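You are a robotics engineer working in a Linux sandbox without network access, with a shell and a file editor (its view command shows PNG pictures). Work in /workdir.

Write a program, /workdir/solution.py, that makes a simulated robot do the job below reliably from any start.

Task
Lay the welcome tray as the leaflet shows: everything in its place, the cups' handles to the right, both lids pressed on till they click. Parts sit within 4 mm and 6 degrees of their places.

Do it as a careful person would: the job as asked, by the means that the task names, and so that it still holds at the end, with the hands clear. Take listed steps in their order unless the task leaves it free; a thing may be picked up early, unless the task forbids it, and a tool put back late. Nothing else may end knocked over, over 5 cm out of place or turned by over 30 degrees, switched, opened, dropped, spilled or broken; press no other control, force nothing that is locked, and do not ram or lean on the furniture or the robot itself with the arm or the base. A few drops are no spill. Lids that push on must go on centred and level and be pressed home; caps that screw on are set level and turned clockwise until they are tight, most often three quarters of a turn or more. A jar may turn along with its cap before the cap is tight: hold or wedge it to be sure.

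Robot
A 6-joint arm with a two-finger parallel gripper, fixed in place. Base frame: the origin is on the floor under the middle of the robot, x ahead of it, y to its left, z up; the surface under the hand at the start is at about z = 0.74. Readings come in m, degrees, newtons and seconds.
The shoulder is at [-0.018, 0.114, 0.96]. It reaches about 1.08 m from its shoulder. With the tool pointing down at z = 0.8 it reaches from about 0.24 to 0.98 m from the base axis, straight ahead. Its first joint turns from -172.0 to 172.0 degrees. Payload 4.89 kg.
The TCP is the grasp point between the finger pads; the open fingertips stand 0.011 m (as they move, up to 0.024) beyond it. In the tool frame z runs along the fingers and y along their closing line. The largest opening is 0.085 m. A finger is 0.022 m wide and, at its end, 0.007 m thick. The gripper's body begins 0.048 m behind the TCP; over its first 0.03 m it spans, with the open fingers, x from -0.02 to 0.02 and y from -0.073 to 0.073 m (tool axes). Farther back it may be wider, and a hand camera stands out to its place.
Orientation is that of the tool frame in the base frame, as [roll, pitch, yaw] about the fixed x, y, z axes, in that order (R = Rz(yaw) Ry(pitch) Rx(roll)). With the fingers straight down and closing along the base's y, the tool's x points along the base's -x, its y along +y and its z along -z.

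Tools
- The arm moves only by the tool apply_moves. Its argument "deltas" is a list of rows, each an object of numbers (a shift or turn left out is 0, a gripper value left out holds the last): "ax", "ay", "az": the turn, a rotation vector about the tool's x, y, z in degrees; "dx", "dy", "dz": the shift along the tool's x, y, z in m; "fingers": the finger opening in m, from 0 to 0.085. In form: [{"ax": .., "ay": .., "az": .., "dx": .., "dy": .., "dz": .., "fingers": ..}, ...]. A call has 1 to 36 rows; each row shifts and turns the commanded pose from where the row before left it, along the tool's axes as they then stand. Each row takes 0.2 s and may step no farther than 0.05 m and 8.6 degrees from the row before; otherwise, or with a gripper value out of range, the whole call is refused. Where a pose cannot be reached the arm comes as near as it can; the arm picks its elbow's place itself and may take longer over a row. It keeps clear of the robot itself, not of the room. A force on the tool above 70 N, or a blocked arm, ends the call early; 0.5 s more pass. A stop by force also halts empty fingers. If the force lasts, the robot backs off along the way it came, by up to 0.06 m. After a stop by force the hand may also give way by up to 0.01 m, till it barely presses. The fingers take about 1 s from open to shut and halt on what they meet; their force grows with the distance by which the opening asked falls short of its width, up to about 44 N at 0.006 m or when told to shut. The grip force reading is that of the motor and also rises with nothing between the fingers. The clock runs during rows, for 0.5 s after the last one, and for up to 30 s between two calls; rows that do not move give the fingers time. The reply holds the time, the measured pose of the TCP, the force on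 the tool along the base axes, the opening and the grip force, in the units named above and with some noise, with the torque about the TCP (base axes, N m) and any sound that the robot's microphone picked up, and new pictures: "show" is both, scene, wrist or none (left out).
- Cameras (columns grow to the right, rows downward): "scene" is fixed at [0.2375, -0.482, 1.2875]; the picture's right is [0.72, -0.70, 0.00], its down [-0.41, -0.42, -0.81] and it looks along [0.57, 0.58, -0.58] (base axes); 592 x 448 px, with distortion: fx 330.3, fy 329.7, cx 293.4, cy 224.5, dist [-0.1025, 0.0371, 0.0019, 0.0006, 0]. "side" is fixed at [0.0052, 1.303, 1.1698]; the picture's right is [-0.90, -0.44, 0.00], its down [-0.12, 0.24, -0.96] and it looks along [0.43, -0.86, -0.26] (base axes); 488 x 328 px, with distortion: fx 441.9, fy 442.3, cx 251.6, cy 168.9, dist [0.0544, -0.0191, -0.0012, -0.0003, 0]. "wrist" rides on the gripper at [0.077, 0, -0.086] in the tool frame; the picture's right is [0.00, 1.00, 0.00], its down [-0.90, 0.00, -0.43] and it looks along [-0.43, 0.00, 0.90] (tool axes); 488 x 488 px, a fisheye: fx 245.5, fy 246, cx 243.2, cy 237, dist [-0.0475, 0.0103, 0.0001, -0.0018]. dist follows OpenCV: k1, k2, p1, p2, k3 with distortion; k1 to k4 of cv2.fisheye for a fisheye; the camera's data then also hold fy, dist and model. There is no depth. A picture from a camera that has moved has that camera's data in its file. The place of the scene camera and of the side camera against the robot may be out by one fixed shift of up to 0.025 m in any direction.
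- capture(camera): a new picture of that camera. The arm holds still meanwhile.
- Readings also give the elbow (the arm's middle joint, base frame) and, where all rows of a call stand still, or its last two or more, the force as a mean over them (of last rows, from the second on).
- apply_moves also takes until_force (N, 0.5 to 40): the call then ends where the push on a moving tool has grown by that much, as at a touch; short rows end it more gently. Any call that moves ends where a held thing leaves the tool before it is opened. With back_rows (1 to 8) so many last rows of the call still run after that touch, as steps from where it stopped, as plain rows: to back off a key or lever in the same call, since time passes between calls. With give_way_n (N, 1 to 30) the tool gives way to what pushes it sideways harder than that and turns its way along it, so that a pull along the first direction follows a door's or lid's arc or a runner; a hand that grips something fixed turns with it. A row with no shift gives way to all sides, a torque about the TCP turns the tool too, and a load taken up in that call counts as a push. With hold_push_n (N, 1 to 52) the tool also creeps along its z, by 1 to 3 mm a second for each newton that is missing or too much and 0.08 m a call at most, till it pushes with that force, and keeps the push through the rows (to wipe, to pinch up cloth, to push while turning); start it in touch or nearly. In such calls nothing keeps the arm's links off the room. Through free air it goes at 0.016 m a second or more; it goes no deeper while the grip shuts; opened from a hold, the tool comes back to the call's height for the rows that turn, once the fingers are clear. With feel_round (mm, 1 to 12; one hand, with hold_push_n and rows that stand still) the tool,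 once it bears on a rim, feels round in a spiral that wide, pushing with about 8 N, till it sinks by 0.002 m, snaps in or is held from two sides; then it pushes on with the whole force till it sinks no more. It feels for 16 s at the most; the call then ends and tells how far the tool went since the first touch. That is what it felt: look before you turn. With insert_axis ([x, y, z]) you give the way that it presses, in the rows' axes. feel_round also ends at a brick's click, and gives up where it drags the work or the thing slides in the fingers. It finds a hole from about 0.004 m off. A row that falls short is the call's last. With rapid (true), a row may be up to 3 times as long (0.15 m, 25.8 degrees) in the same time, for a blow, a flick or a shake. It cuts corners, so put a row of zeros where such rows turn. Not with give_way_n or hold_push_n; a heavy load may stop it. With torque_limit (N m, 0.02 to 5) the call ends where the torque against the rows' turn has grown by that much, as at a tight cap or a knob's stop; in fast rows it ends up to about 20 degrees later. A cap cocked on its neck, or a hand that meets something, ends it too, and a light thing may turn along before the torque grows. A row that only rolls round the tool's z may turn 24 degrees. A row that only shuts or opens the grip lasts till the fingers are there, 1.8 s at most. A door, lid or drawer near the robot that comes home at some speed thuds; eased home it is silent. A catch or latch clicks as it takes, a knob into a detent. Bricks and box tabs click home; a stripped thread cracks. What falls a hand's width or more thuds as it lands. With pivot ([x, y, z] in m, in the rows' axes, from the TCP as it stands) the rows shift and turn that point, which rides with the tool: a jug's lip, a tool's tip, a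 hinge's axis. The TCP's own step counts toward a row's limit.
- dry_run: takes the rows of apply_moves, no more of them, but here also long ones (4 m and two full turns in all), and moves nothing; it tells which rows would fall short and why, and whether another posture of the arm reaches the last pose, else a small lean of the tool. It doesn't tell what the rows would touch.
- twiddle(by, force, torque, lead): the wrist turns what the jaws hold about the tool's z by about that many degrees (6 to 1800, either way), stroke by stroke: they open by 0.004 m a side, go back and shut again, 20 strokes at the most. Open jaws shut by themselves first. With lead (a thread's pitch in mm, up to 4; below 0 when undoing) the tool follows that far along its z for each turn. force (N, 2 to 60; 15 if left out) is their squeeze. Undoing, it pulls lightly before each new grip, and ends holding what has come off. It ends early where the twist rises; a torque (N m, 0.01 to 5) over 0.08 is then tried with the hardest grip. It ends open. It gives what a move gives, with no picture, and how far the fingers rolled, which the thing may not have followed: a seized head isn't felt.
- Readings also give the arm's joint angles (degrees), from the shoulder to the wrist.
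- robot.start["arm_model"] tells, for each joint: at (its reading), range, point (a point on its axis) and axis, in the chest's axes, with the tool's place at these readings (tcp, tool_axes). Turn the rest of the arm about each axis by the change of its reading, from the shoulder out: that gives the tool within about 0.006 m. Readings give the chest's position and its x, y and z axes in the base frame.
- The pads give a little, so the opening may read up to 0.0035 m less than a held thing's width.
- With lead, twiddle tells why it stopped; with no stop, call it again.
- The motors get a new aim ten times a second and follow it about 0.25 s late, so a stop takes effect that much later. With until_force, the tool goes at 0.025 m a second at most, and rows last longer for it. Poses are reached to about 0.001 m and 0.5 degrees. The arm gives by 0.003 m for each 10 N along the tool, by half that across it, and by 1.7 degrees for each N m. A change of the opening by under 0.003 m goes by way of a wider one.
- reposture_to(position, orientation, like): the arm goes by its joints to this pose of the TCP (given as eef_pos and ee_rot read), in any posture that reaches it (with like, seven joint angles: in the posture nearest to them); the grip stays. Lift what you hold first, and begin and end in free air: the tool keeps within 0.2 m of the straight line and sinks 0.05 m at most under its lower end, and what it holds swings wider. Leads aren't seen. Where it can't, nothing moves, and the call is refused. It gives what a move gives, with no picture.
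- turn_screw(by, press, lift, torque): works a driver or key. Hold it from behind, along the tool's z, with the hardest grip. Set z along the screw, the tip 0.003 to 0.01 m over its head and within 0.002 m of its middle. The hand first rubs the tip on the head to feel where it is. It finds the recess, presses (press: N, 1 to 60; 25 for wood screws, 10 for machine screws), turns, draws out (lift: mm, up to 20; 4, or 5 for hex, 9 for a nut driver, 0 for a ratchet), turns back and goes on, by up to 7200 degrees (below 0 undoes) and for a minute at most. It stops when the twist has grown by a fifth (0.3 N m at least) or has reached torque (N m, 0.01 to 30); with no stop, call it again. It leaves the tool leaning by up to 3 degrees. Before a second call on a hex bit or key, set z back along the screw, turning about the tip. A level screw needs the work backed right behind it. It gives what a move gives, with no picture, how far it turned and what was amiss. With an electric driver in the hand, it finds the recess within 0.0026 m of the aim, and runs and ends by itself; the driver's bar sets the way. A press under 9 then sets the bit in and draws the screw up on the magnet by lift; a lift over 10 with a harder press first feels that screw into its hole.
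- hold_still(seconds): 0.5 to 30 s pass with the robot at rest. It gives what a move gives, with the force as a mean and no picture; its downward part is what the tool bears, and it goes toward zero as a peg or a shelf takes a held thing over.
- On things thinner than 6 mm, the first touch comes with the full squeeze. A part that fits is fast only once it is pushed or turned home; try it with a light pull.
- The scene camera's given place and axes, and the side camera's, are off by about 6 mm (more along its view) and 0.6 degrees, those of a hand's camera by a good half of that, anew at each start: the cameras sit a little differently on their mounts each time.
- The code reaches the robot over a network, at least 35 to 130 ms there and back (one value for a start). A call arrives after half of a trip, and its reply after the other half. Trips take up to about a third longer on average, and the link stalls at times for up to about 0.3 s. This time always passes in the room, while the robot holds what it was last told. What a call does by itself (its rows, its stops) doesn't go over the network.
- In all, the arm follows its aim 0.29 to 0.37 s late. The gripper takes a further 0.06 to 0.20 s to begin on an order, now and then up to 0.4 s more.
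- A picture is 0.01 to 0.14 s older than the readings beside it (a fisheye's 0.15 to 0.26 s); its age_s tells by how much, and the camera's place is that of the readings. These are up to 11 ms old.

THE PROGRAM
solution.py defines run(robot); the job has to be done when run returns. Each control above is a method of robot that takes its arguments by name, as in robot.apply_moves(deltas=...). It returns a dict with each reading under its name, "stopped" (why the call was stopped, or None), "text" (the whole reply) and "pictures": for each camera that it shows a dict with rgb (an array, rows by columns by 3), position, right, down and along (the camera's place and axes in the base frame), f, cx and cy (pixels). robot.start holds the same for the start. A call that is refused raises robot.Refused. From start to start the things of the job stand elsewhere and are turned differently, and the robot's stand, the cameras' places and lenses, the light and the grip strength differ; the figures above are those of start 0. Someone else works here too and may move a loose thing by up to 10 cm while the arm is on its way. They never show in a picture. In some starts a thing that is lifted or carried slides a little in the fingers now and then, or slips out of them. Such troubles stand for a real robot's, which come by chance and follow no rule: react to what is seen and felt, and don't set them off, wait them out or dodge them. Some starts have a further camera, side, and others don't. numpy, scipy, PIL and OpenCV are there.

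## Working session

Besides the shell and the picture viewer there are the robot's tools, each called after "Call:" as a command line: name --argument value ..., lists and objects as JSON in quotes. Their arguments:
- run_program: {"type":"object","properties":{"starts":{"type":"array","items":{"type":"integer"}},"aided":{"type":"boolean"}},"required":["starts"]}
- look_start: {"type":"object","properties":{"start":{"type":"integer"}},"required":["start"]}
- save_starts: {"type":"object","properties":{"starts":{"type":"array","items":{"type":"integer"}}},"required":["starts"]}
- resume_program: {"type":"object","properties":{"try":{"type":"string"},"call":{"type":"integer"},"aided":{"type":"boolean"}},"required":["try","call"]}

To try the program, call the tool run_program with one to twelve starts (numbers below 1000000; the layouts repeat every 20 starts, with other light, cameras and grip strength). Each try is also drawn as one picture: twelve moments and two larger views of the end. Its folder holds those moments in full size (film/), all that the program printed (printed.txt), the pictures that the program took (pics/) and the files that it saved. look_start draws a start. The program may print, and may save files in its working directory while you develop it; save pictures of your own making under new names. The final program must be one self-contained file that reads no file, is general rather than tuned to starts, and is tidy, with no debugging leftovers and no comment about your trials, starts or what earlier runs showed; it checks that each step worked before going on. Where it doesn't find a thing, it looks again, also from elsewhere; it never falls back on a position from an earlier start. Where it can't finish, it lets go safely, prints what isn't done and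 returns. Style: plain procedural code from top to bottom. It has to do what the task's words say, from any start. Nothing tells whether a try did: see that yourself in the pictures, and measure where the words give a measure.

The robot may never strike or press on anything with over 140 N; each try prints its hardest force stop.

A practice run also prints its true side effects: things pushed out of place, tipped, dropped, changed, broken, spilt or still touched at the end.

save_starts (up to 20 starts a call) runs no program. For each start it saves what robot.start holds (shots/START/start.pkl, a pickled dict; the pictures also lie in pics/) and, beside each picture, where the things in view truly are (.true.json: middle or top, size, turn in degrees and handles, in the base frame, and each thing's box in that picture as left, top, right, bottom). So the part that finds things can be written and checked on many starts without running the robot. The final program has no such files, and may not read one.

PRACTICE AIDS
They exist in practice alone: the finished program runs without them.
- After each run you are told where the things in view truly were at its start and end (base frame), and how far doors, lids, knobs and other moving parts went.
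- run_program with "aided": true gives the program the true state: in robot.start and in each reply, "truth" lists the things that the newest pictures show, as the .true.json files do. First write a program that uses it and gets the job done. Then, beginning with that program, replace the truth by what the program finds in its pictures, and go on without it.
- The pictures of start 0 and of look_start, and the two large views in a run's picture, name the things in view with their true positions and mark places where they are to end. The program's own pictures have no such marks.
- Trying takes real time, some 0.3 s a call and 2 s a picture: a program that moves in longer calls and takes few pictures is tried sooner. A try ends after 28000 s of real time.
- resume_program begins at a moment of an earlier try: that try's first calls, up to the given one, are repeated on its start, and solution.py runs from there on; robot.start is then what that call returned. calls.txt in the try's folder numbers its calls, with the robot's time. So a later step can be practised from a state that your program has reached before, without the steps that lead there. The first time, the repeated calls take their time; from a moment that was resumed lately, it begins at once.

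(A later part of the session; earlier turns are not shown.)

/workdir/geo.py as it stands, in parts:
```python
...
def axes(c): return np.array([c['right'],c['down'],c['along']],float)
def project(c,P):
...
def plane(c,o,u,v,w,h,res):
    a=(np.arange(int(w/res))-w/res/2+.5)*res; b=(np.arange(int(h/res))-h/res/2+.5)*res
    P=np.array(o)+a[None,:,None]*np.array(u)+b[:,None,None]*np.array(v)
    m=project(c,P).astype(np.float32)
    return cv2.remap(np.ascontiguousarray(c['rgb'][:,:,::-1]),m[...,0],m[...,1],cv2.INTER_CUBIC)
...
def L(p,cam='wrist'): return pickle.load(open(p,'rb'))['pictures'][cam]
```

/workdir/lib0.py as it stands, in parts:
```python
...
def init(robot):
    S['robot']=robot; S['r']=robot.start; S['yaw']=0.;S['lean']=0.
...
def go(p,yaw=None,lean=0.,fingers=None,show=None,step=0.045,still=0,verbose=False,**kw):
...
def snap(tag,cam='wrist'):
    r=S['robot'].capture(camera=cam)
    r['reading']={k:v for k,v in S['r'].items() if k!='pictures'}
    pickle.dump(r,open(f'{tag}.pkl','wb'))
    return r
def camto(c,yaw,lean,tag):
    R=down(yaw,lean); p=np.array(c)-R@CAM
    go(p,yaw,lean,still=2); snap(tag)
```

Call:
run_program --starts '[0]'

```text
start 0: the program ran to its end; ended at 157 s after 124 calls; force stops 0; side effects: none; picture: runs/006_start0/film.png
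truly, at the start (base frame, m): walnut tray middle [0.59, 0.099, 0.753], turned -87.0 degrees; tea rack middle [0.873, 0.454, 0.758], turned -145.0 degrees; divider middle [0.519, 0.509, 0.771], turned -90.0 degrees; divider middle [0.519, 0.461, 0.771], turned -90.0 degrees; red tea pack middle [0.514, 0.394, 0.776], turned -165.0 degrees; green tea pack middle [0.63, 0.399, 0.776], turned 171.0 degrees; yellow tea pack middle [0.461, 0.606, 0.776], turned -176.0 degrees; brown coffee canister middle [0.686, -0.397, 0.77], turned 34.0 degrees; white sugar canister middle [0.603, -0.275, 0.77], turned -20.0 degrees; teal cup middle [0.644, -0.197, 0.776], turned 2.0 degrees; wood-handled spoon middle [0.482, -0.248, 0.754], turned -90.0 degrees; teal cup middle [0.721, -0.292, 0.776], turned -87.0 degrees; wood-handled spoon middle [0.482, -0.292, 0.754], turned -90.0 degrees; milk portion middle [0.41, 0.426, 0.754], turned -85.0 degrees; milk portion middle [0.398, 0.319, 0.754], turned 155.0 degrees; milk portion middle [0.389, 0.595, 0.754], turned 52.0 degrees
truly, at the end (base frame, m): walnut tray middle [0.59, 0.099, 0.753], turned -87.0 degrees; tea rack middle [0.873, 0.454, 0.758], turned -145.0 degrees; divider middle [0.519, 0.509, 0.771], turned -90.0 degrees; divider middle [0.519, 0.461, 0.771], turned -90.0 degrees; red tea pack middle [0.514, 0.394, 0.776], turned -165.0 degrees; green tea pack middle [0.63, 0.399, 0.776], turned 171.0 degrees; yellow tea pack middle [0.461, 0.606, 0.776], turned -176.0 degrees; brown coffee canister middle [0.686, -0.397, 0.77], turned 34.0 degrees; white sugar canister middle [0.603, -0.275, 0.77], turned -20.0 degrees; teal cup middle [0.644, -0.197, 0.776], turned 2.0 degrees; wood-handled spoon middle [0.482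, -0.248, 0.754], turned -90.0 degrees; teal cup middle [0.721, -0.292, 0.776], turned -87.0 degrees; wood-handled spoon middle [0.482, -0.292, 0.754], turned -90.0 degrees; milk portion middle [0.41, 0.426, 0.754], turned -85.0 degrees; milk portion middle [0.398, 0.319, 0.754], turned 155.0 degrees; milk portion middle [0.389, 0.595, 0.754], turned 52.0 degrees
.42   0.735] err [ 0.2 -0.9 27.7] [179.6, 0.0, -179.7] F [0.1, 0.4, 0.0] op 0.0404 0.0 t 134.6 stopped in row 9: the force on the tool changed by as much as was asked; the commanded pose now lies on the row's line, as far along as the tool got
3 [0.5001, -0.4212, 0.7627] [179.5, 0.0, -179.7] [0.3, 0.4, 0.4] [0.06, 0.08, 0.57] 0.0404 0.1 136.0 None
go [ 0.5  -0.42  0.79] err [-0.1  0.3 -0.6] [-179.7, 0.1, -180.0] F [0.3, 1.1, 0.9] op 0.0404 0.1 t 137.0 None
go [ 0.5   -0.42   0.735] err [-0.2  0.1 29.1] [180.0, -0.2, -179.7] F [0.2, -0.9, 1.3] op 0.0204 0.3 t 141.5 stopped in row 9: the force on the tool changed by as much as was asked; the commanded pose now lies on the row's line, as far along as the tool got
3 [0.4998, -0.4199, 0.7641] [180.0, -0.2, -179.7] [-0.1, 0.0, 0.1] [0.24, -0.23, 0.31] 0.0204 0.1 142.8 None
go [ 0.5  -0.42  0.79] err [-0.1  0.1 -0.4] [179.6, 0.1, 179.8] F [0.1, -0.1, -0.1] op 0.0204 0.1 t 143.8 None
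go [ 0.5   -0.42   0.735] err [ 0.4 -0.4 28.9] [-179.7, 0.1, -179.7] F [-0.9, -0.4, 0.5] op 0.0 32.0 t 148.3 stopped in row 9: the force on the tool changed by as much as was asked; the commanded pose now lies on the row's line, as far along as the tool got
3 [0.5004, -0.4204, 0.7639] [-179.7, 0.1, -179.7] [-0.2, 0.1, -0.8] [0.14, 0.22, 0.08] 0.0 31.7 149.7 None
clock: 148.3
eef_pos: [0.5004, -0.4204, 0.7639]
ee_rot: [-179.7, 0.1, -179.7]
wrist_force: [-0.9, -0.4, 0.5]
wrist_torque: [-0.03, -0.01, -0.02]
opening: 0.0
grasp_force: 32.0
joint angles: [-56.4, 35.0, 0.0, 105.5, 140.9, 90.1, -56.7]
elbow: [0.2027, -0.1984, 1.3069]
joints allow a turn about the tool's z of: [230.0, -110.0]
chest position: [-0.0001, -0.0002, 0.96]
chest axes: [[1.0, 0.0, 0.0], [0.0, 1.0, 0.0], [0.0, 0.0, 1.0]]
stopped in row 9: the force on the tool changed by as much as was asked; the commanded pose now lies on the row's line, as far along as the tool got
1 [0.5004, -0.4204, 0.7639] [-179.7, 0.1, -179.7] [-0.6, 0.7, 5.1] None 0.0 32.0 150.6 None
3 [0.5004, -0.4204, 0.7639] [-179.7, 0.1, -179.7] [-1.0, 0.5, 4.3] [-0.44, 1.35, 4.53] 0.0 32.2 152.0 None
1 [0.5004, -0.4204, 0.7638] [-179.7, 0.1, -179.7] [-0.8, 2.6, 9.4] None 0.0 32.2 153.0 None
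3 [0.5004, -0.4204, 0.7638] [-179.7, 0.1, -179.7] [-1.2, 2.7, 8.8] [-1.26, 2.26, 9.44] 0.0 32.4 154.3 None
3 [0.5004, -0.4204, 0.7638] [-179.7, 0.1, -179.7] [-1.7, 1.9, 9.8] [-1.41, 1.89, 9.33] 0.0 32.1 155.7 None
go [ 0.5  -0.42  0.79] err [ 0.3 -0.3 -5.1] [179.6, 0.1, 179.8] F [0.2, -0.3, 0.5] op 0.0 32.5 t 156.6 None
```

```bash
cd /workdir; head -c 2200 runs/006_start0/printed.txt
```

```text
go [0.6 0.1 0.9] err [0.6 0.5 0.4] [-180.0, 0.0, 180.0] F [0.7, 0.1, -0.1] op 0.0851 0.1 t 3.0 None
dx 0.4:0.0,-0.1,-0.1 0.8:-0.7,-0.5,0.2 1.2:-1.4,0.1,0.3 1.6:-1.4,0.1,0.3 2.0:-2.4,-0.6,0.1 2.4:-2.8,0.1,0.4 2.8:-2.6,-0.1,0.3 2.4:-2.6,-0.1,0.3 2.0:-2.6,-0.1,0.3 1.6:-2.0,-1.1,0.3 1.2:-1.4,0.0,0.2 0.8:-1.4,0.0,0.2 0.4:-1.4,0.0,0.1 0.0:-0.5,-0.8,0.0 -0.4:0.0,-0.3,0.0 -0.8:-0.1,-0.3,0.0 -1.2:0.0,-0.4,0.0 -0.8:0.0,-0.3,0.0 -0.4:0.0,-0.3,0.0 0.0:-0.8,0.2,0.4 [-180.0, 0.0, 180.0]
dy 0.4:-0.8,0.2,0.3 0.8:-0.8,0.1,0.4 1.2:-0.1,0.8,0.2 1.6:-0.6,1.6,0.5 2.0:-0.5,1.4,0.4 2.4:-0.5,2.7,0.1 2.8:-0.5,2.4,0.2 2.4:-0.5,2.4,0.2 2.0:0.3,1.7,0.2 1.6:-0.2,1.0,0.5 1.2:0.0,1.3,0.4 0.8:-0.7,0.6,0.5 0.4:-0.2,-0.2,0.4 0.0:-0.2,-0.1,0.4 -0.4:-0.9,-1.0,0.4 -0.8:-0.2,-1.5,0.3 -1.2:-0.3,-1.3,0.5 -0.8:-0.3,-1.3,0.4 -0.4:-0.3,-1.3,0.4 0.0:-0.9,-0.7,-0.3 [-180.0, 0.0, 180.0]
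dz 0.4:-0.8,-0.8,-0.1 0.8:-0.8,-0.8,-0.1 1.2:-0.2,-0.1,-1.0 1.6:0.0,0.0,-2.3 2.0:0.0,0.0,-2.3 2.4:0.0,0.0,-2.3 2.8:-0.7,-0.6,-2.8 2.4:-0.7,-0.5,-2.8 2.0:-0.5,-0.4,-1.6 1.6:-0.5,-0.4,-1.6 1.2:-0.5,-0.4,-1.6 0.8:-0.6,-0.5,-0.8 0.4:-0.6,-0.5,-0.8 0.0:-0.7,-0.5,0.5 -0.4:-0.7,-0.5,0.4 -0.8:-0.4,-0.5,1.3 -1.2:-0.4,-0.5,1.3 -0.8:-0.4,-0.5,1.3 -0.4:-0.8,-0.5,0.2 0.0:-0.8,-0.5,0.3 [-180.0, 0.0, 180.0]
go [ 0.5   -0.42   0.735] err [-0.3 -0.9 16.1] [-179.9, 0.0, -179.7] F [0.5, -0.2, 0.1] op 0.0851 0.1 t 120.8 stopped in row 12: the force on the tool changed by as much as was asked; the commanded pose now lies on the row's line, as far along as the tool got
3 [0.4997, -0.4209, 0.7512] [-179.8, 0.0, -179.7] [-0.7, 0.3, 0.7] [0.16, -0.16, 0.42] 0.0851 0.8 122.1 None
go [ 0.5  -0.42  0.79] err [-0.1  0.5 -0.5] [-179.7, 0.1, 179.8] F [0.8, 0.2, 0.4] op 0.0851 0.0 t 123.1 None
go [ 0.5   -0.42   0.735] err [ 0.4 -0.4 23.7] [-179.9, 0.0, -179.7] F [0.2, 0.6, 1.0] op 0.0605 0.1 t 127.8 stopped in row 11: the force on the tool changed by as much as was asked; the commanded pose now lies on the row's line, as far along as the tool got
3 [0.5004, -0.4204, 0.7588] [-179.8, 0.0, -179.7] [0.6, 0.1, 0.1] [0.01, 0.04, 0.6] 0.0605 0.4 129.2 None
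go [ 0.5  -0.42  0.79] err [-0.2  1.   0.7] [-179.7, 0.1, 179.8] F [-0.1, 0.1, -0.1] op 0.0605 0.3 t 130.2
```

```bash
cd /workdir; cat > mont.py <<'EOF'
from geo import *
def pin(c,target,fov=0.1,n=480,up=None):
    # virtual pinhole view at target; fov = width in m at the target
    t=np.array(target,float); a=t-c['position']; a/=np.linalg.norm(a)
    u=-np.array(c['right']); u=u-a*(u@a); u/=np.linalg.norm(u); v=np.cross(a,u)
    return plane(c,t,u,v,fov,fov,fov/n)[:n,:n]
def grid(ims,k,name='v/a.png'):
    h=max(i.shape[0] for i in ims); w=max(i.shape[1] for i in ims)
    ims=[cv2.copyMakeBorder(i,0,h-i.shape[0],0,w-i.shape[1],cv2.BORDER_CONSTANT) for i in ims]
    while len(ims)%k: ims.append(ims[0]*0)
    cv2.imwrite(name,np.vstack([np.hstack(ims[i:i+k]) for i in range(0,len(ims),k)]))
def gam(im,g=0.7): return (255*(im/255.)**g).astype(np.uint8)
EOF
python3 -c "
from mont import *
d='runs/006_start0/'
ims=[pin(L(d+f'rk{i}.pkl'),[0.873,0.454,0.765],0.18) for i in range(4)]+[pin(L(d+f'dv{i}.pkl'),[0.519,0.485,0.765],0.13) for i in range(3)]+[pin(L(d+'dv3.pkl'),[0.41,0.426,0.755],0.07)]
grid([gam(i) for i in ims],4)
ims=[pin(L(d+f'sp{i}.pkl'),[0.482,-0.27,0.755],0.14) for i in range(3)]+[pin(L(d+'sp2.pkl'),[0.525,-0.18,0.755],0.08),pin(L(d+'sp3.pkl'),[0.603,-0.275,0.78],0.08),pin(L(d+'sp4.pkl'),[0.686,-0.397,0.78],0.08),pin(L(d+'sp4.pkl'),[0.721,-0.292,0.79],0.11),pin(L(d+'sp5.pkl'),[0.66,-0.29,0.78],0.16)]
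grid([gam(i) for i in ims],4,'v/b.png')
"
```

```text
(no output)
```

View /workdir/v/a.png

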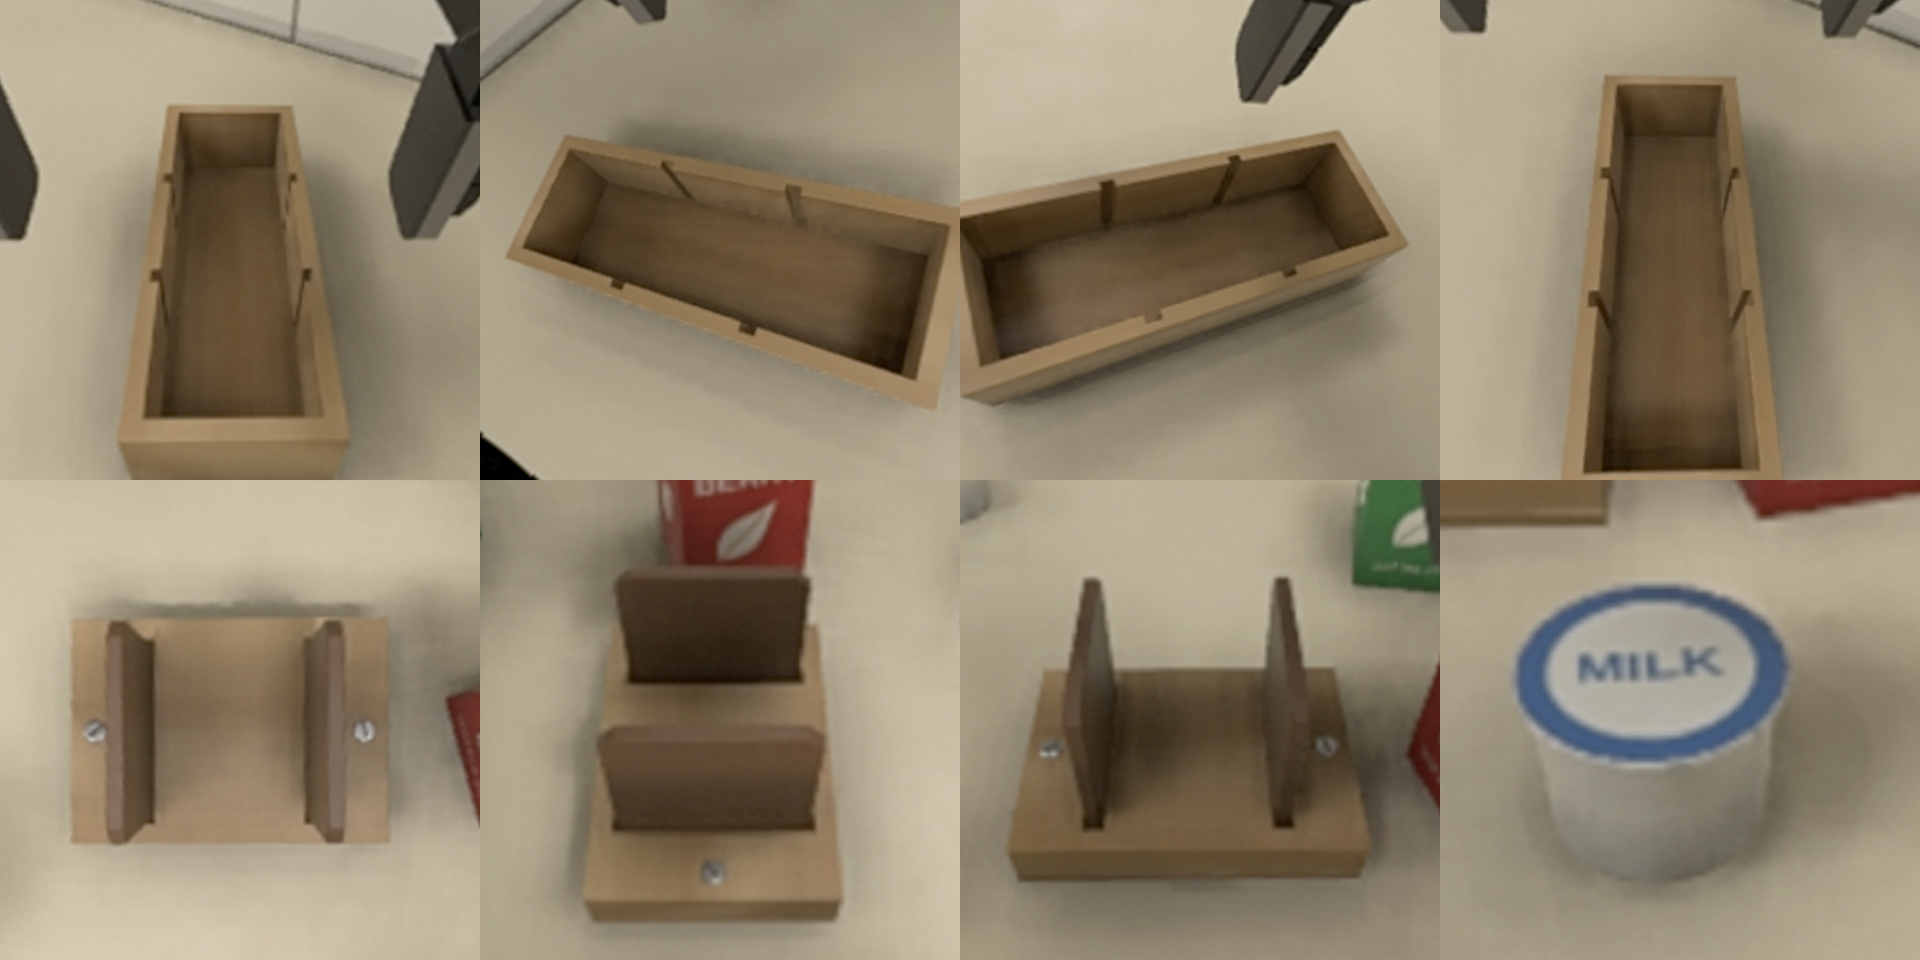

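View /workdir/v/b.png

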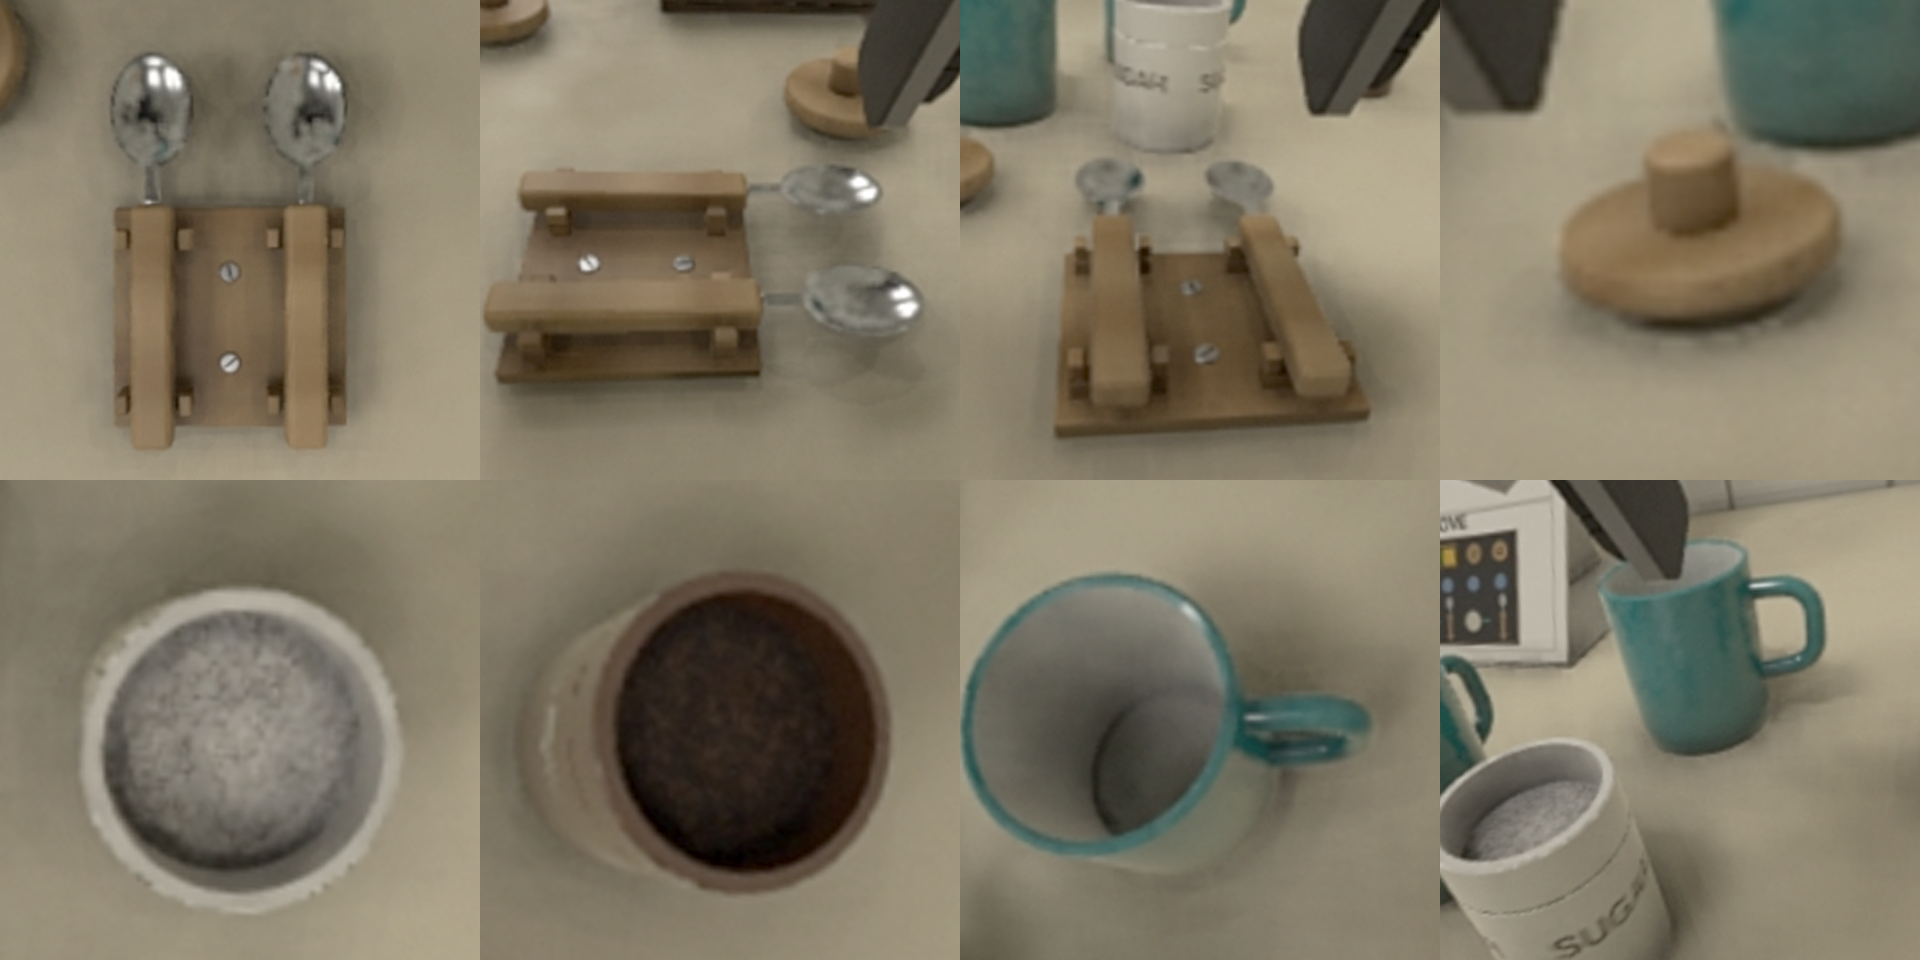

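```bash
cd /workdir; python3 -c "
from mont import *
d='runs/005_start0/'
ims=[top(L(d+f'tr{i}.pkl'),0.59,0.099,0.756,0.42,0.31,0.0005,3) for i in (0,4)]
ims+=[pin(L(d+'tr9.pkl'),[0.53,0.14,0.76],0.1,620),pin(L(d+'tr10.pkl'),[0.51,0.14,0.76],0.1,620)]
grid([gam(i,0.55) for i in ims],2)
"
```

```text
(no output)
```

View /workdir/v/a.png

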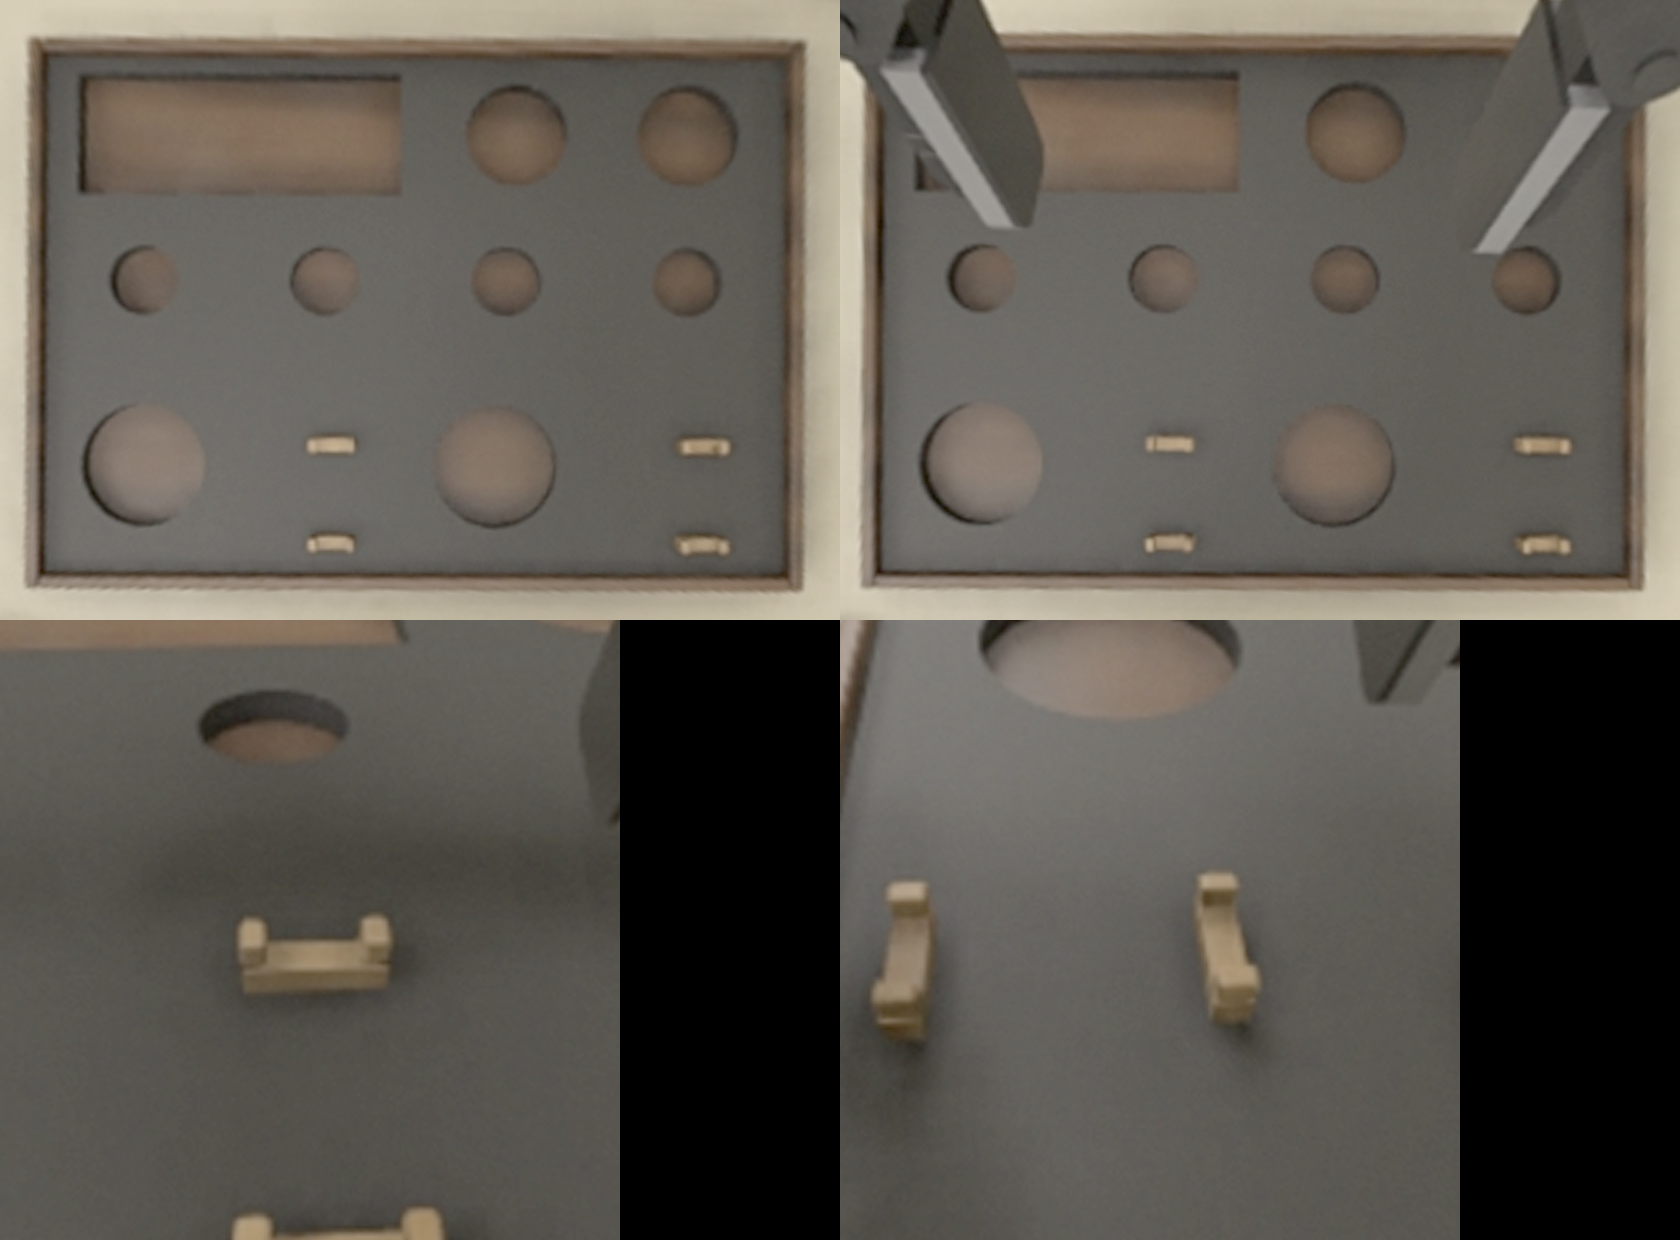

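```bash
cd /workdir; python3 -c "
import json,collections
c=collections.Counter()
for i in range(20):
    for t in json.load(open(f'shots/{i}/pics/000_scene.true.json'))['things']: c[(t['name'],tuple(t['size']),tuple(t['foot_top_z']),t['tilt'])]+=1
for k in sorted(c): print(k,c[k])
import pickle
for i in range(20):
    s=pickle.load(open(f'shots/{i}/start.pkl','rb')); w=s['pictures']['wrist']; print(w['cx'],w['cy'],w['fy'],w['dist'],s['arm_model']['point'][0],s['arm_model']['range'][6], end=' | ') if i<4 else 0
"
cat > cal1.py <<'EOF'
from mont import *
from scipy.spatial.transform import Rotation as Rot
from scipy.optimize import least_squares
d='runs/005_start0/'
V=[L(d+f'tr{i}.pkl') for i in range(12)]
def corr(c,k):
    c=dict(c); A=axes(c); u,s,vt=np.linalg.svd(A); A=u@vt
    c['position']=c['position']+k[:3]@A; A=Rot.from_rotvec(k[3:6]).as_matrix()@A
    c['right'],c['down'],c['along']=A; return c
px=lambda u,v:((u-417)*.0005,(312-v)*.0005)
holes=[(*px(517,135),.025),(*px(688,135),.025),(*px(145,280),.0172),(*px(326,280),.0172),(*px(506,280),.0172),(*px(687,280),.0172),(*px(144,464),.0305),(*px(495,464),.0305)]
x0=np.r_[np.zeros(6),0.756,0.748,np.ravel(holes),px(241,134),.08,.03]
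def model(x):
    P=[];N=[];G=[]
    a=np.arange(48)*np.pi/24; n=np.c_[np.cos(a),np.sin(a),0*a]
    for j in range(8):
        cx,cy,r=x[8+3*j:11+3*j]
        for lv in (0,1):
            P.append(n*r+[cx,cy,x[6+lv]]);N.append(n);G+= [(j,lv)]*48
    cx,cy,hx,hy=x[32:36]
    for lv in (0,1):
        for s in (-1,1):
            t=np.linspace(-.9,.9,30); P.append(np.c_[cx+t*hx,cy+s*hy+0*t,x[6+lv]+0*t]); N.append(np.tile([0,s,0],(30,1))); G+=[(8,lv)]*30
            t=np.linspace(-.8,.8,12); P.append(np.c_[cx+s*hx+0*t,cy+t*hy,x[6+lv]+0*t]); N.append(np.tile([s,0,0],(12,1))); G+=[(8,lv)]*12
    R=Rot.from_euler('z',-87,degrees=True).as_matrix()
    return np.vstack(P)@R.T+[0.59,0.099,0],np.vstack(N)@R.T,np.array(G)
g=cv2.medianBlur(np.max([cv2.GaussianBlur(v['rgb'].max(2),(0,0),1) for v in V],0),5)
mask=cv2.erode((g>85).astype(np.uint8),np.ones((11,11)))
cv2.imwrite('v/mask.png',mask*255)
x=x0.copy()
for it,w in enumerate([5,4,3,2,2,1.5]):
    P,N,G=model(x); obs=[]
    for vi,v in enumerate(V):
        c=corr(v,x[:6]); T=np.cross(N,[0,0,1]); uv=project(c,P); t=project(c,P+T*1e-4)-uv; t/=np.linalg.norm(t,axis=1)[:,None]
        n=np.c_[t[:,1],-t[:,0]]; n*=np.sign(((project(c,P+N*1e-4)-uv)*n).sum(1))[:,None]
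        view=c['position']-P; view/=np.linalg.norm(view,axis=1)[:,None]; fac=(view*N).sum(1)
        wall=np.abs(((project(c,P+[0,0,.008])-uv)*n).sum(1))
        near=(G[:,1]==0)&(fac>0.03); far=(G[:,1]==1)&(fac<-0.03); fart=(G[:,1]==0)&(fac<0)&(wall>4)
        # floor edge hidden by the near rim?
        for j in range(8):
            m=(G[:,0]==j)&far; q=P[m]+view[m]*((x[6]-x[7])/view[m][:,2:3]); cen=P[G[:,0]==j].mean(0)
            far[np.where(m)[0][np.hypot(*(q-cen)[:,:2].T)>x[10+3*j]-0.001]]=False
        ok=(uv>5).all(1)&(uv<482).all(1); ii=np.clip(uv.round().astype(int),0,487); ok&=mask[ii[:,1],ii[:,0]]>0
        f=v['rgb'].astype(np.float32); ch=cv2.GaussianBlur(f[...,0]-f[...,2],(0,0),0.7); lum=cv2.GaussianBlur(f.mean(2),(0,0),0.7)
        s=np.arange(-w-.5,w+.51,.25)
        m=(uv[:,None]+s[None,:,None]*n[:,None]).astype(np.float32)
        def prof(im): return sum(cv2.remap(im,m[...,0]+k*t[:,None,0].astype('f'),m[...,1]+k*t[:,None,1].astype('f'),cv2.INTER_CUBIC) for k in (-1,0,1))/3
        e=-(prof(ch)[:,4:]-prof(ch)[:,:-4]); e2=(prof(lum)[:,4:]-prof(lum)[:,:-4]); e=np.where(fart[:,None],e2,e); ss=s[2:-2]
        k=e.argmax(1); pk=e.max(1); ww=np.clip(e-0.6*pk[:,None],0,None); off=(ww*ss).sum(1)/(ww.sum(1)+1e-9)
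        sel=ok&(near|far|fart)&(pk>2)&(k>0)&(k<len(ss)-1)
        obs.append((sel,(uv+off[:,None]*n)[sel],n[sel],fart[sel],far[sel]))
    def res(x):
        P,_,_=model(x)
        return np.concatenate([((project(corr(v,x[:6]),P[o[0]])-o[1])*o[2]).sum(1) for v,o in zip(V,obs)])
    r=least_squares(res,x,loss='soft_l1',f_scale=0.3,x_scale=1e-3); x=r.x
    print(it,len(r.fun),np.median(np.abs(r.fun)).round(3),(x[:3]*1000).round(2),np.degrees(x[3:6]).round(3),x[6:8].round(4))
print((x[8:32].reshape(-1,3)*1000).round(2),(x[32:]*1000).round(2))
k=0
for o in obs:
    f=r.fun[k:k+len(o[1])];k+=len(o[1]); print(len(f),np.median(abs(f)).round(2),[np.median(f[m]).round(2) if m.any() else None for m in (o[3],o[4],~o[3]&~o[4])])
np.save('k0.npy',x[:6])
EOF
python3 cal1.py | sed 's/np.float64//g'
```

```text
('brown coffee canister', (0.048, 0.048, 0.06), (0.74, 0.8), 0) 20
('divider', (0.004, 0.05, 0.054), (0.744, 0.798), 0) 40
('green tea pack', (0.042, 0.042, 0.072), (0.74, 0.812), 0) 20
('milk portion', (0.037, 0.037, 0.028), (0.74, 0.768), 0) 60
('red tea pack', (0.042, 0.042, 0.072), (0.74, 0.812), 0) 20
('tea rack', (0.158, 0.058, 0.036), (0.74, 0.776), 0) 20
('teal cup', (0.087, 0.059, 0.072), (0.74, 0.812), 0) 40
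('walnut tray', (0.38, 0.27, 0.027), (0.74, 0.767), 0) 20
('white sugar canister', (0.048, 0.048, 0.06), (0.74, 0.8), 0) 20
('wood-handled spoon', (0.024, 0.114, 0.009), (0.75, 0.759), 0) 40
('yellow tea pack', (0.042, 0.042, 0.072), (0.74, 0.812), 0) 20
243.2 237.0 246.0 [-0.0475  0.0103  0.0001 -0.0018] [0.06, 0.0, 0.0] [-175.0, 175.0] | 243.2 237.0 246.0 [-0.0475  0.0103  0.0001 -0.0018] [0.06, 0.0, 0.0] [-175.0, 175.0] | 243.2 237.0 246.0 [-0.0475  0.0103  0.0001 -0.0018] [0.06, 0.0, 0.0] [-175.0, 175.0] | 243.2 237.0 246.0 [-0.0475  0.0103  0.0001 -0.0018] [0.06, 0.0, 0.0] [-175.0, 175.0] | 0 3182 0.208 [-2.61  0.74  1.39] [ 0.243 -0.065 -0.129] [0.7575 0.7489]
1 3221 0.188 [-2.73  0.86  1.38] [ 0.238 -0.075 -0.13 ] [0.7576 0.7489]
2 3203 0.185 [-2.73  0.84  1.42] [ 0.238 -0.079 -0.124] [0.7576 0.7489]
3 3175 0.18 [-2.72  0.81  1.45] [ 0.239 -0.078 -0.124] [0.7576 0.7489]
4 3172 0.179 [-2.72  0.81  1.45] [ 0.24  -0.078 -0.124] [0.7576 0.7489]
5 3161 0.169 [-2.72  0.82  1.44] [ 0.24  -0.078 -0.124] [0.7576 0.7489]
[[  50.09   89.53   24.84]
 [ 135.22   88.82   24.89]
 [-135.32   17.53   17.01]
 [ -45.4    16.91   16.99]
 [  44.46   16.3    16.92]
 [ 134.7    15.49   16.86]
 [-136.02  -74.56   30.33]
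 [  38.85  -75.81   30.29]] [-87.89  90.24  80.1   29.87]
186 0.17 [None, (0.09), (0.1)]
199 0.24 [None, (0.27), (-0.01)]
226 0.21 [None, (0.01), (0.29)]
170 0.17 [None, (0.15), (0.12)]
231 0.18 [None, (-0.03), (0.16)]
263 0.13 [(-0.04), (0.02), (0.0)]
160 0.17 [(-0.08), (-0.03), (-0.08)]
394 0.13 [(-0.0), (-0.02), (-0.12)]
383 0.16 [(-0.04), (-0.03), (-0.07)]
354 0.2 [(0.08), (0.02), (-0.28)]
277 0.15 [(-0.0), (0.0), (0.08)]
318 0.16 [(-0.16), (-0.14), (-0.01)]
```

```bash
cd /workdir; cat >> mont.py <<'EOF'
from scipy.spatial.transform import Rotation as Rot
def corr(c,k=None):
    k=np.load('/workdir/k0.npy') if k is None else k
    c=dict(c); A=axes(c); u,s,vt=np.linalg.svd(A); A=u@vt
    c['position']=c['position']+k[:3]@A; A=Rot.from_rotvec(k[3:6]).as_matrix()@A
    c['right'],c['down'],c['along']=A; return c
def ticks(im,res,step=0.01):
    im=im.copy(); h,w=im.shape[:2]
    for i in range(-30,31):
        for j in range(-30,31):
            p=(int(round(w/2-.5+i*step/res)),int(round(h/2-.5+j*step/res)))
            cv2.circle(im,p,3 if i==0 and j==0 else 1,(255,0,255),-1)
    return im
EOF
python3 -c "
from mont import *
d='runs/006_start0/'
C=lambda n:corr(L(d+n+'.pkl'))
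r=0.0002
ims=[top(C('rk3'),0.873,0.454,0.776,0.17,0.07,r,35+90),top(C('rk1'),0.873,0.454,0.776,0.17,0.07,r,35+90),
top(C('sp0'),0.482,-0.27,0.759,0.17,0.08,r,90),top(C('sp1'),0.482,-0.27,0.759,0.17,0.08,r,90),
top(C('dv0'),0.519,0.485,0.798,0.17,0.08,r,0),top(C('sp4'),0.721,-0.292,0.812,0.17,0.08,r,3)]
grid([ticks(gam(i),r) for i in ims],2)
"
```

```text
(no output)
```

View /workdir/v/a.png

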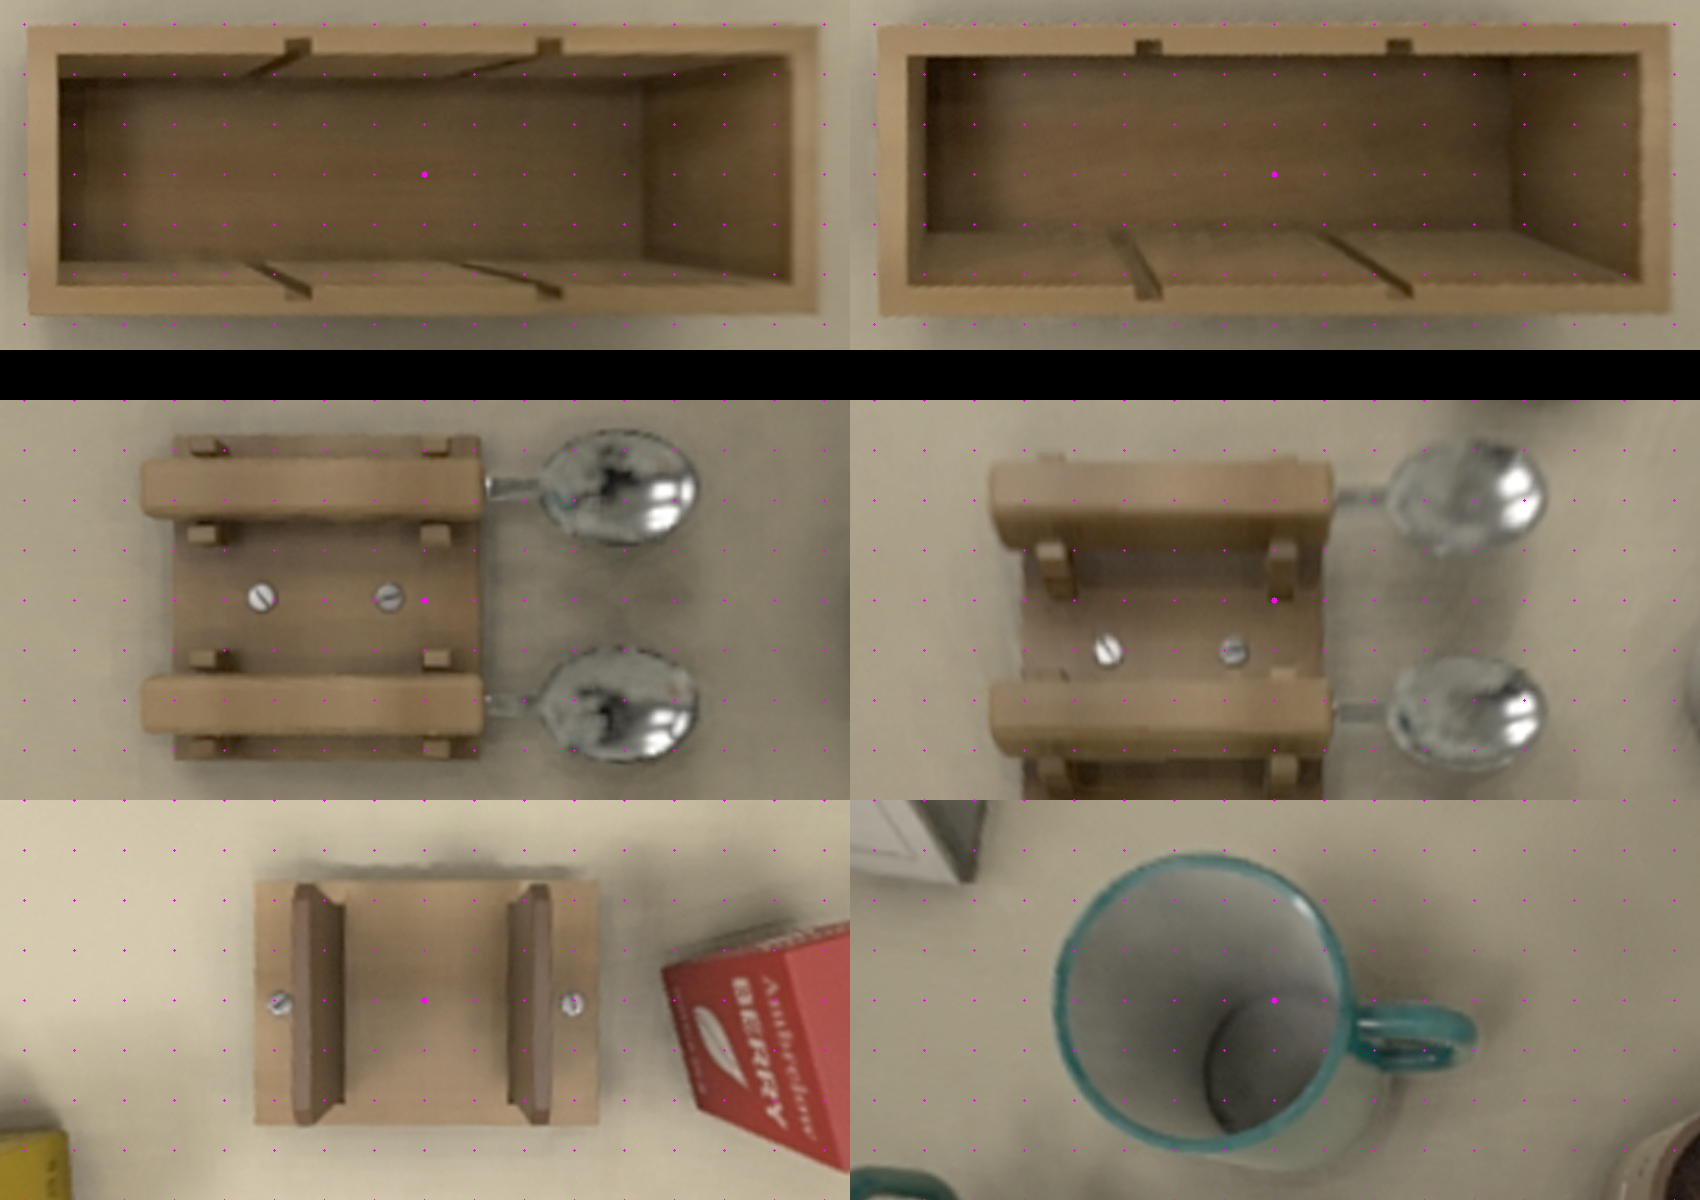

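```bash
cd /workdir; cat lib0.py > solution.py; cat >> solution.py <<'EOF'
def run(robot):
    init(robot)
    go([0.5,0.0,1.08],0)
    for op in [0.085,0.045,0.0]:
        go([0.50,-0.2,1.03],45,fingers=op,still=6); snap(f'f{int(op*1000)}','scene'); snap(f'w{int(op*1000)}')
    go([0.50,-0.2,1.03],135,fingers=0.085,still=3); snap('s85','scene')
    go([0.50,-0.2,0.93],135,still=3); snap('t85','scene')
    go([0.50,-0.2,0.93],45,still=3); snap('u85','scene')
    go([0.55,0.1,0.9],0,fingers=0.0)
    c,s=np.cos(np.radians(-87.4)),np.sin(np.radians(-87.4))
    for x,y in [(-0.09,-0.02),(-0.135,-0.075),(0.04,-0.075),(0.09,-0.02)]:
        p=[0.59+c*x-s*y,0.099+s*x+c*y]
        go(p+[0.81],0); go(p+[0.79],0); go(p+[0.765],0,until_force=4,step=0.003,verbose=True); go(p+[0.81],0)
    go([0.45,-0.1,0.9],0,fingers=0.085)
    for i,(x,y,z,yaw,lean) in enumerate([(0.50,-0.17,0.90,0,0),(0.36,-0.17,0.81,0,-50),(0.33,-0.13,0.88,0,0)]):
        camto([x,y,z],yaw,lean,f'ld{i}')
EOF
```

```text
(no output)
```

Call:
run_program --starts '[0]'

```text
start 0: the program ran to its end; ended at 55 s after 40 calls; force stops 0; side effects: none; picture: runs/007_start0/film.png
truly, at the start (base frame, m): walnut tray middle [0.59, 0.099, 0.753], turned -87.0 degrees; tea rack middle [0.873, 0.454, 0.758], turned -145.0 degrees; divider middle [0.519, 0.509, 0.771], turned -90.0 degrees; divider middle [0.519, 0.461, 0.771], turned -90.0 degrees; red tea pack middle [0.514, 0.394, 0.776], turned -165.0 degrees; green tea pack middle [0.63, 0.399, 0.776], turned 171.0 degrees; yellow tea pack middle [0.461, 0.606, 0.776], turned -176.0 degrees; brown coffee canister middle [0.686, -0.397, 0.77], turned 34.0 degrees; white sugar canister middle [0.603, -0.275, 0.77], turned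 -20.0 degrees; teal cup middle [0.644, -0.197, 0.776], turned 2.0 degrees; wood-handled spoon middle [0.482, -0.248, 0.754], turned -90.0 degrees; teal cup middle [0.721, -0.292, 0.776], turned -87.0 degrees; wood-handled spoon middle [0.482, -0.292, 0.754], turned -90.0 degrees; milk portion middle [0.41, 0.426, 0.754], turned -85.0 degrees; milk portion middle [0.398, 0.319, 0.754], turned 155.0 degrees; milk portion middle [0.389, 0.595, 0.754], turned 52.0 degrees
truly, at the end (base frame, m): walnut tray middle [0.59, 0.099, 0.753], turned -87.0 degrees; tea rack middle [0.873, 0.454, 0.758], turned -145.0 degrees; divider middle [0.519, 0.509, 0.771], turned -90.0 degrees; divider middle [0.519, 0.461, 0.771], turned -90.0 degrees; red tea pack middle [0.514, 0.394, 0.776], turned -165.0 degrees; green tea pack middle [0.63, 0.399, 0.776], turned 171.0 degrees; yellow tea pack middle [0.461, 0.606, 0.776], turned -176.0 degrees; brown coffee canister middle [0.686, -0.397, 0.77], turned 34.0 degrees; white sugar canister middle [0.603, -0.275, 0.77], turned -20.0 degrees; teal cup middle [0.644, -0.197, 0.776], turned 2.0 degrees; wood-handled spoon middle [0.482, -0.248, 0.754], turned -90.0 degrees; teal cup middle [0.721, -0.292, 0.776], turned -87.0 degrees; wood-handled spoon middle [0.482, -0.292, 0.754], turned -90.0 degrees; milk portion middle [0.41, 0.426, 0.754], turned -85.0 degrees; milk portion middle [0.398, 0.319, 0.754], turned 155.0 degrees; milk portion middle [0.389, 0.595, 0.754], turned 52.0 degrees
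go [0.5659 0.188  0.765 ] err [ 0.2  0.9 15.9] [180.0, -0.2, -179.9] F [0.7, -0.6, 0.2] op 0.0001 35.6 t 28.6 stopped in row 6: the force on the tool changed by as much as was asked; the commanded pose now lies on the row's line, as far along as the tool got
go [0.509  0.2305 0.765 ] err [-0.8  0.6  6.9] [-180.0, 0.0, 179.6] F [0.7, -0.2, 0.3] op 0.0001 34.7 t 34.0 stopped in row 9: the force on the tool changed by as much as was asked; the commanded pose now lies on the row's line, as far along as the tool got
go [0.5169 0.0556 0.765 ] err [0.5 0.1 6.8] [-180.0, 0.0, -179.9] F [0.0, 0.3, 1.8] op 0.0001 34.0 t 39.9 stopped in row 9: the force on the tool changed by as much as was asked; the commanded pose now lies on the row's line, as far along as the tool got
go [0.5741 0.0082 0.765 ] err [ 0.8 -0.4 15.7] [-180.0, 0.0, -179.9] F [0.3, 0.4, 0.5] op 0.0001 33.7 t 44.8 stopped in row 6: the force on the tool changed by as much as was asked; the commanded pose now lies on the row's line, as far along as the tool got
```

```bash
cd /workdir; python3 -c "
from mont import *
import glob
d=sorted(glob.glob('runs/*'))[-1]+'/'
ims=[]
for n,side in [('f85',0),('f45',0),('f0',0),('s85',1),('t85',1)]:
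    r=pickle.load(open(d+n+'.pkl','rb')); c=r['pictures']['scene']; p=np.array(r['reading']['eef_pos']); R=Rot.from_euler('xyz',r['reading']['ee_rot'],degrees=True).as_matrix()
    ims.append(ticks(gam(plane(c,p-R[:,2]*0.1+(0 if side else R[:,0]*0.012),R[:,0] if side else -R[:,1],R[:,2],0.2 if not side else 0.26,0.28,0.0006),0.5),0.0006,0.02))
cv2.imwrite('v/a.png',np.hstack(ims))
ims=[]
for n in ['w85','w45','w0']:
    r=pickle.load(open(d+n+'.pkl','rb')); c=corr(r['pictures']['wrist']); p=np.array(r['reading']['eef_pos']); R=Rot.from_euler('xyz',r['reading']['ee_rot'],degrees=True).as_matrix()
    ims.append(ticks(gam(plane(c,p-R[:,2]*0.03+R[:,0]*0.011,-R[:,1],R[:,2],0.17,0.13,0.0003),0.45),0.0003,0.01))
C=lambda n:corr(L(d+n+'.pkl'))
ims+=[ticks(top(C('ld0'),0.53,-0.175,0.752,0.12,0.12,0.0003),0.0003),pin(C('ld1'),[0.53,-0.175,0.75],0.08,430),ticks(top(C('ld2'),0.36,-0.13,0.752,0.12,0.12,0.0003),0.0003)]
grid(ims,3,'v/b.png')
"
```

```text
(no output)
```

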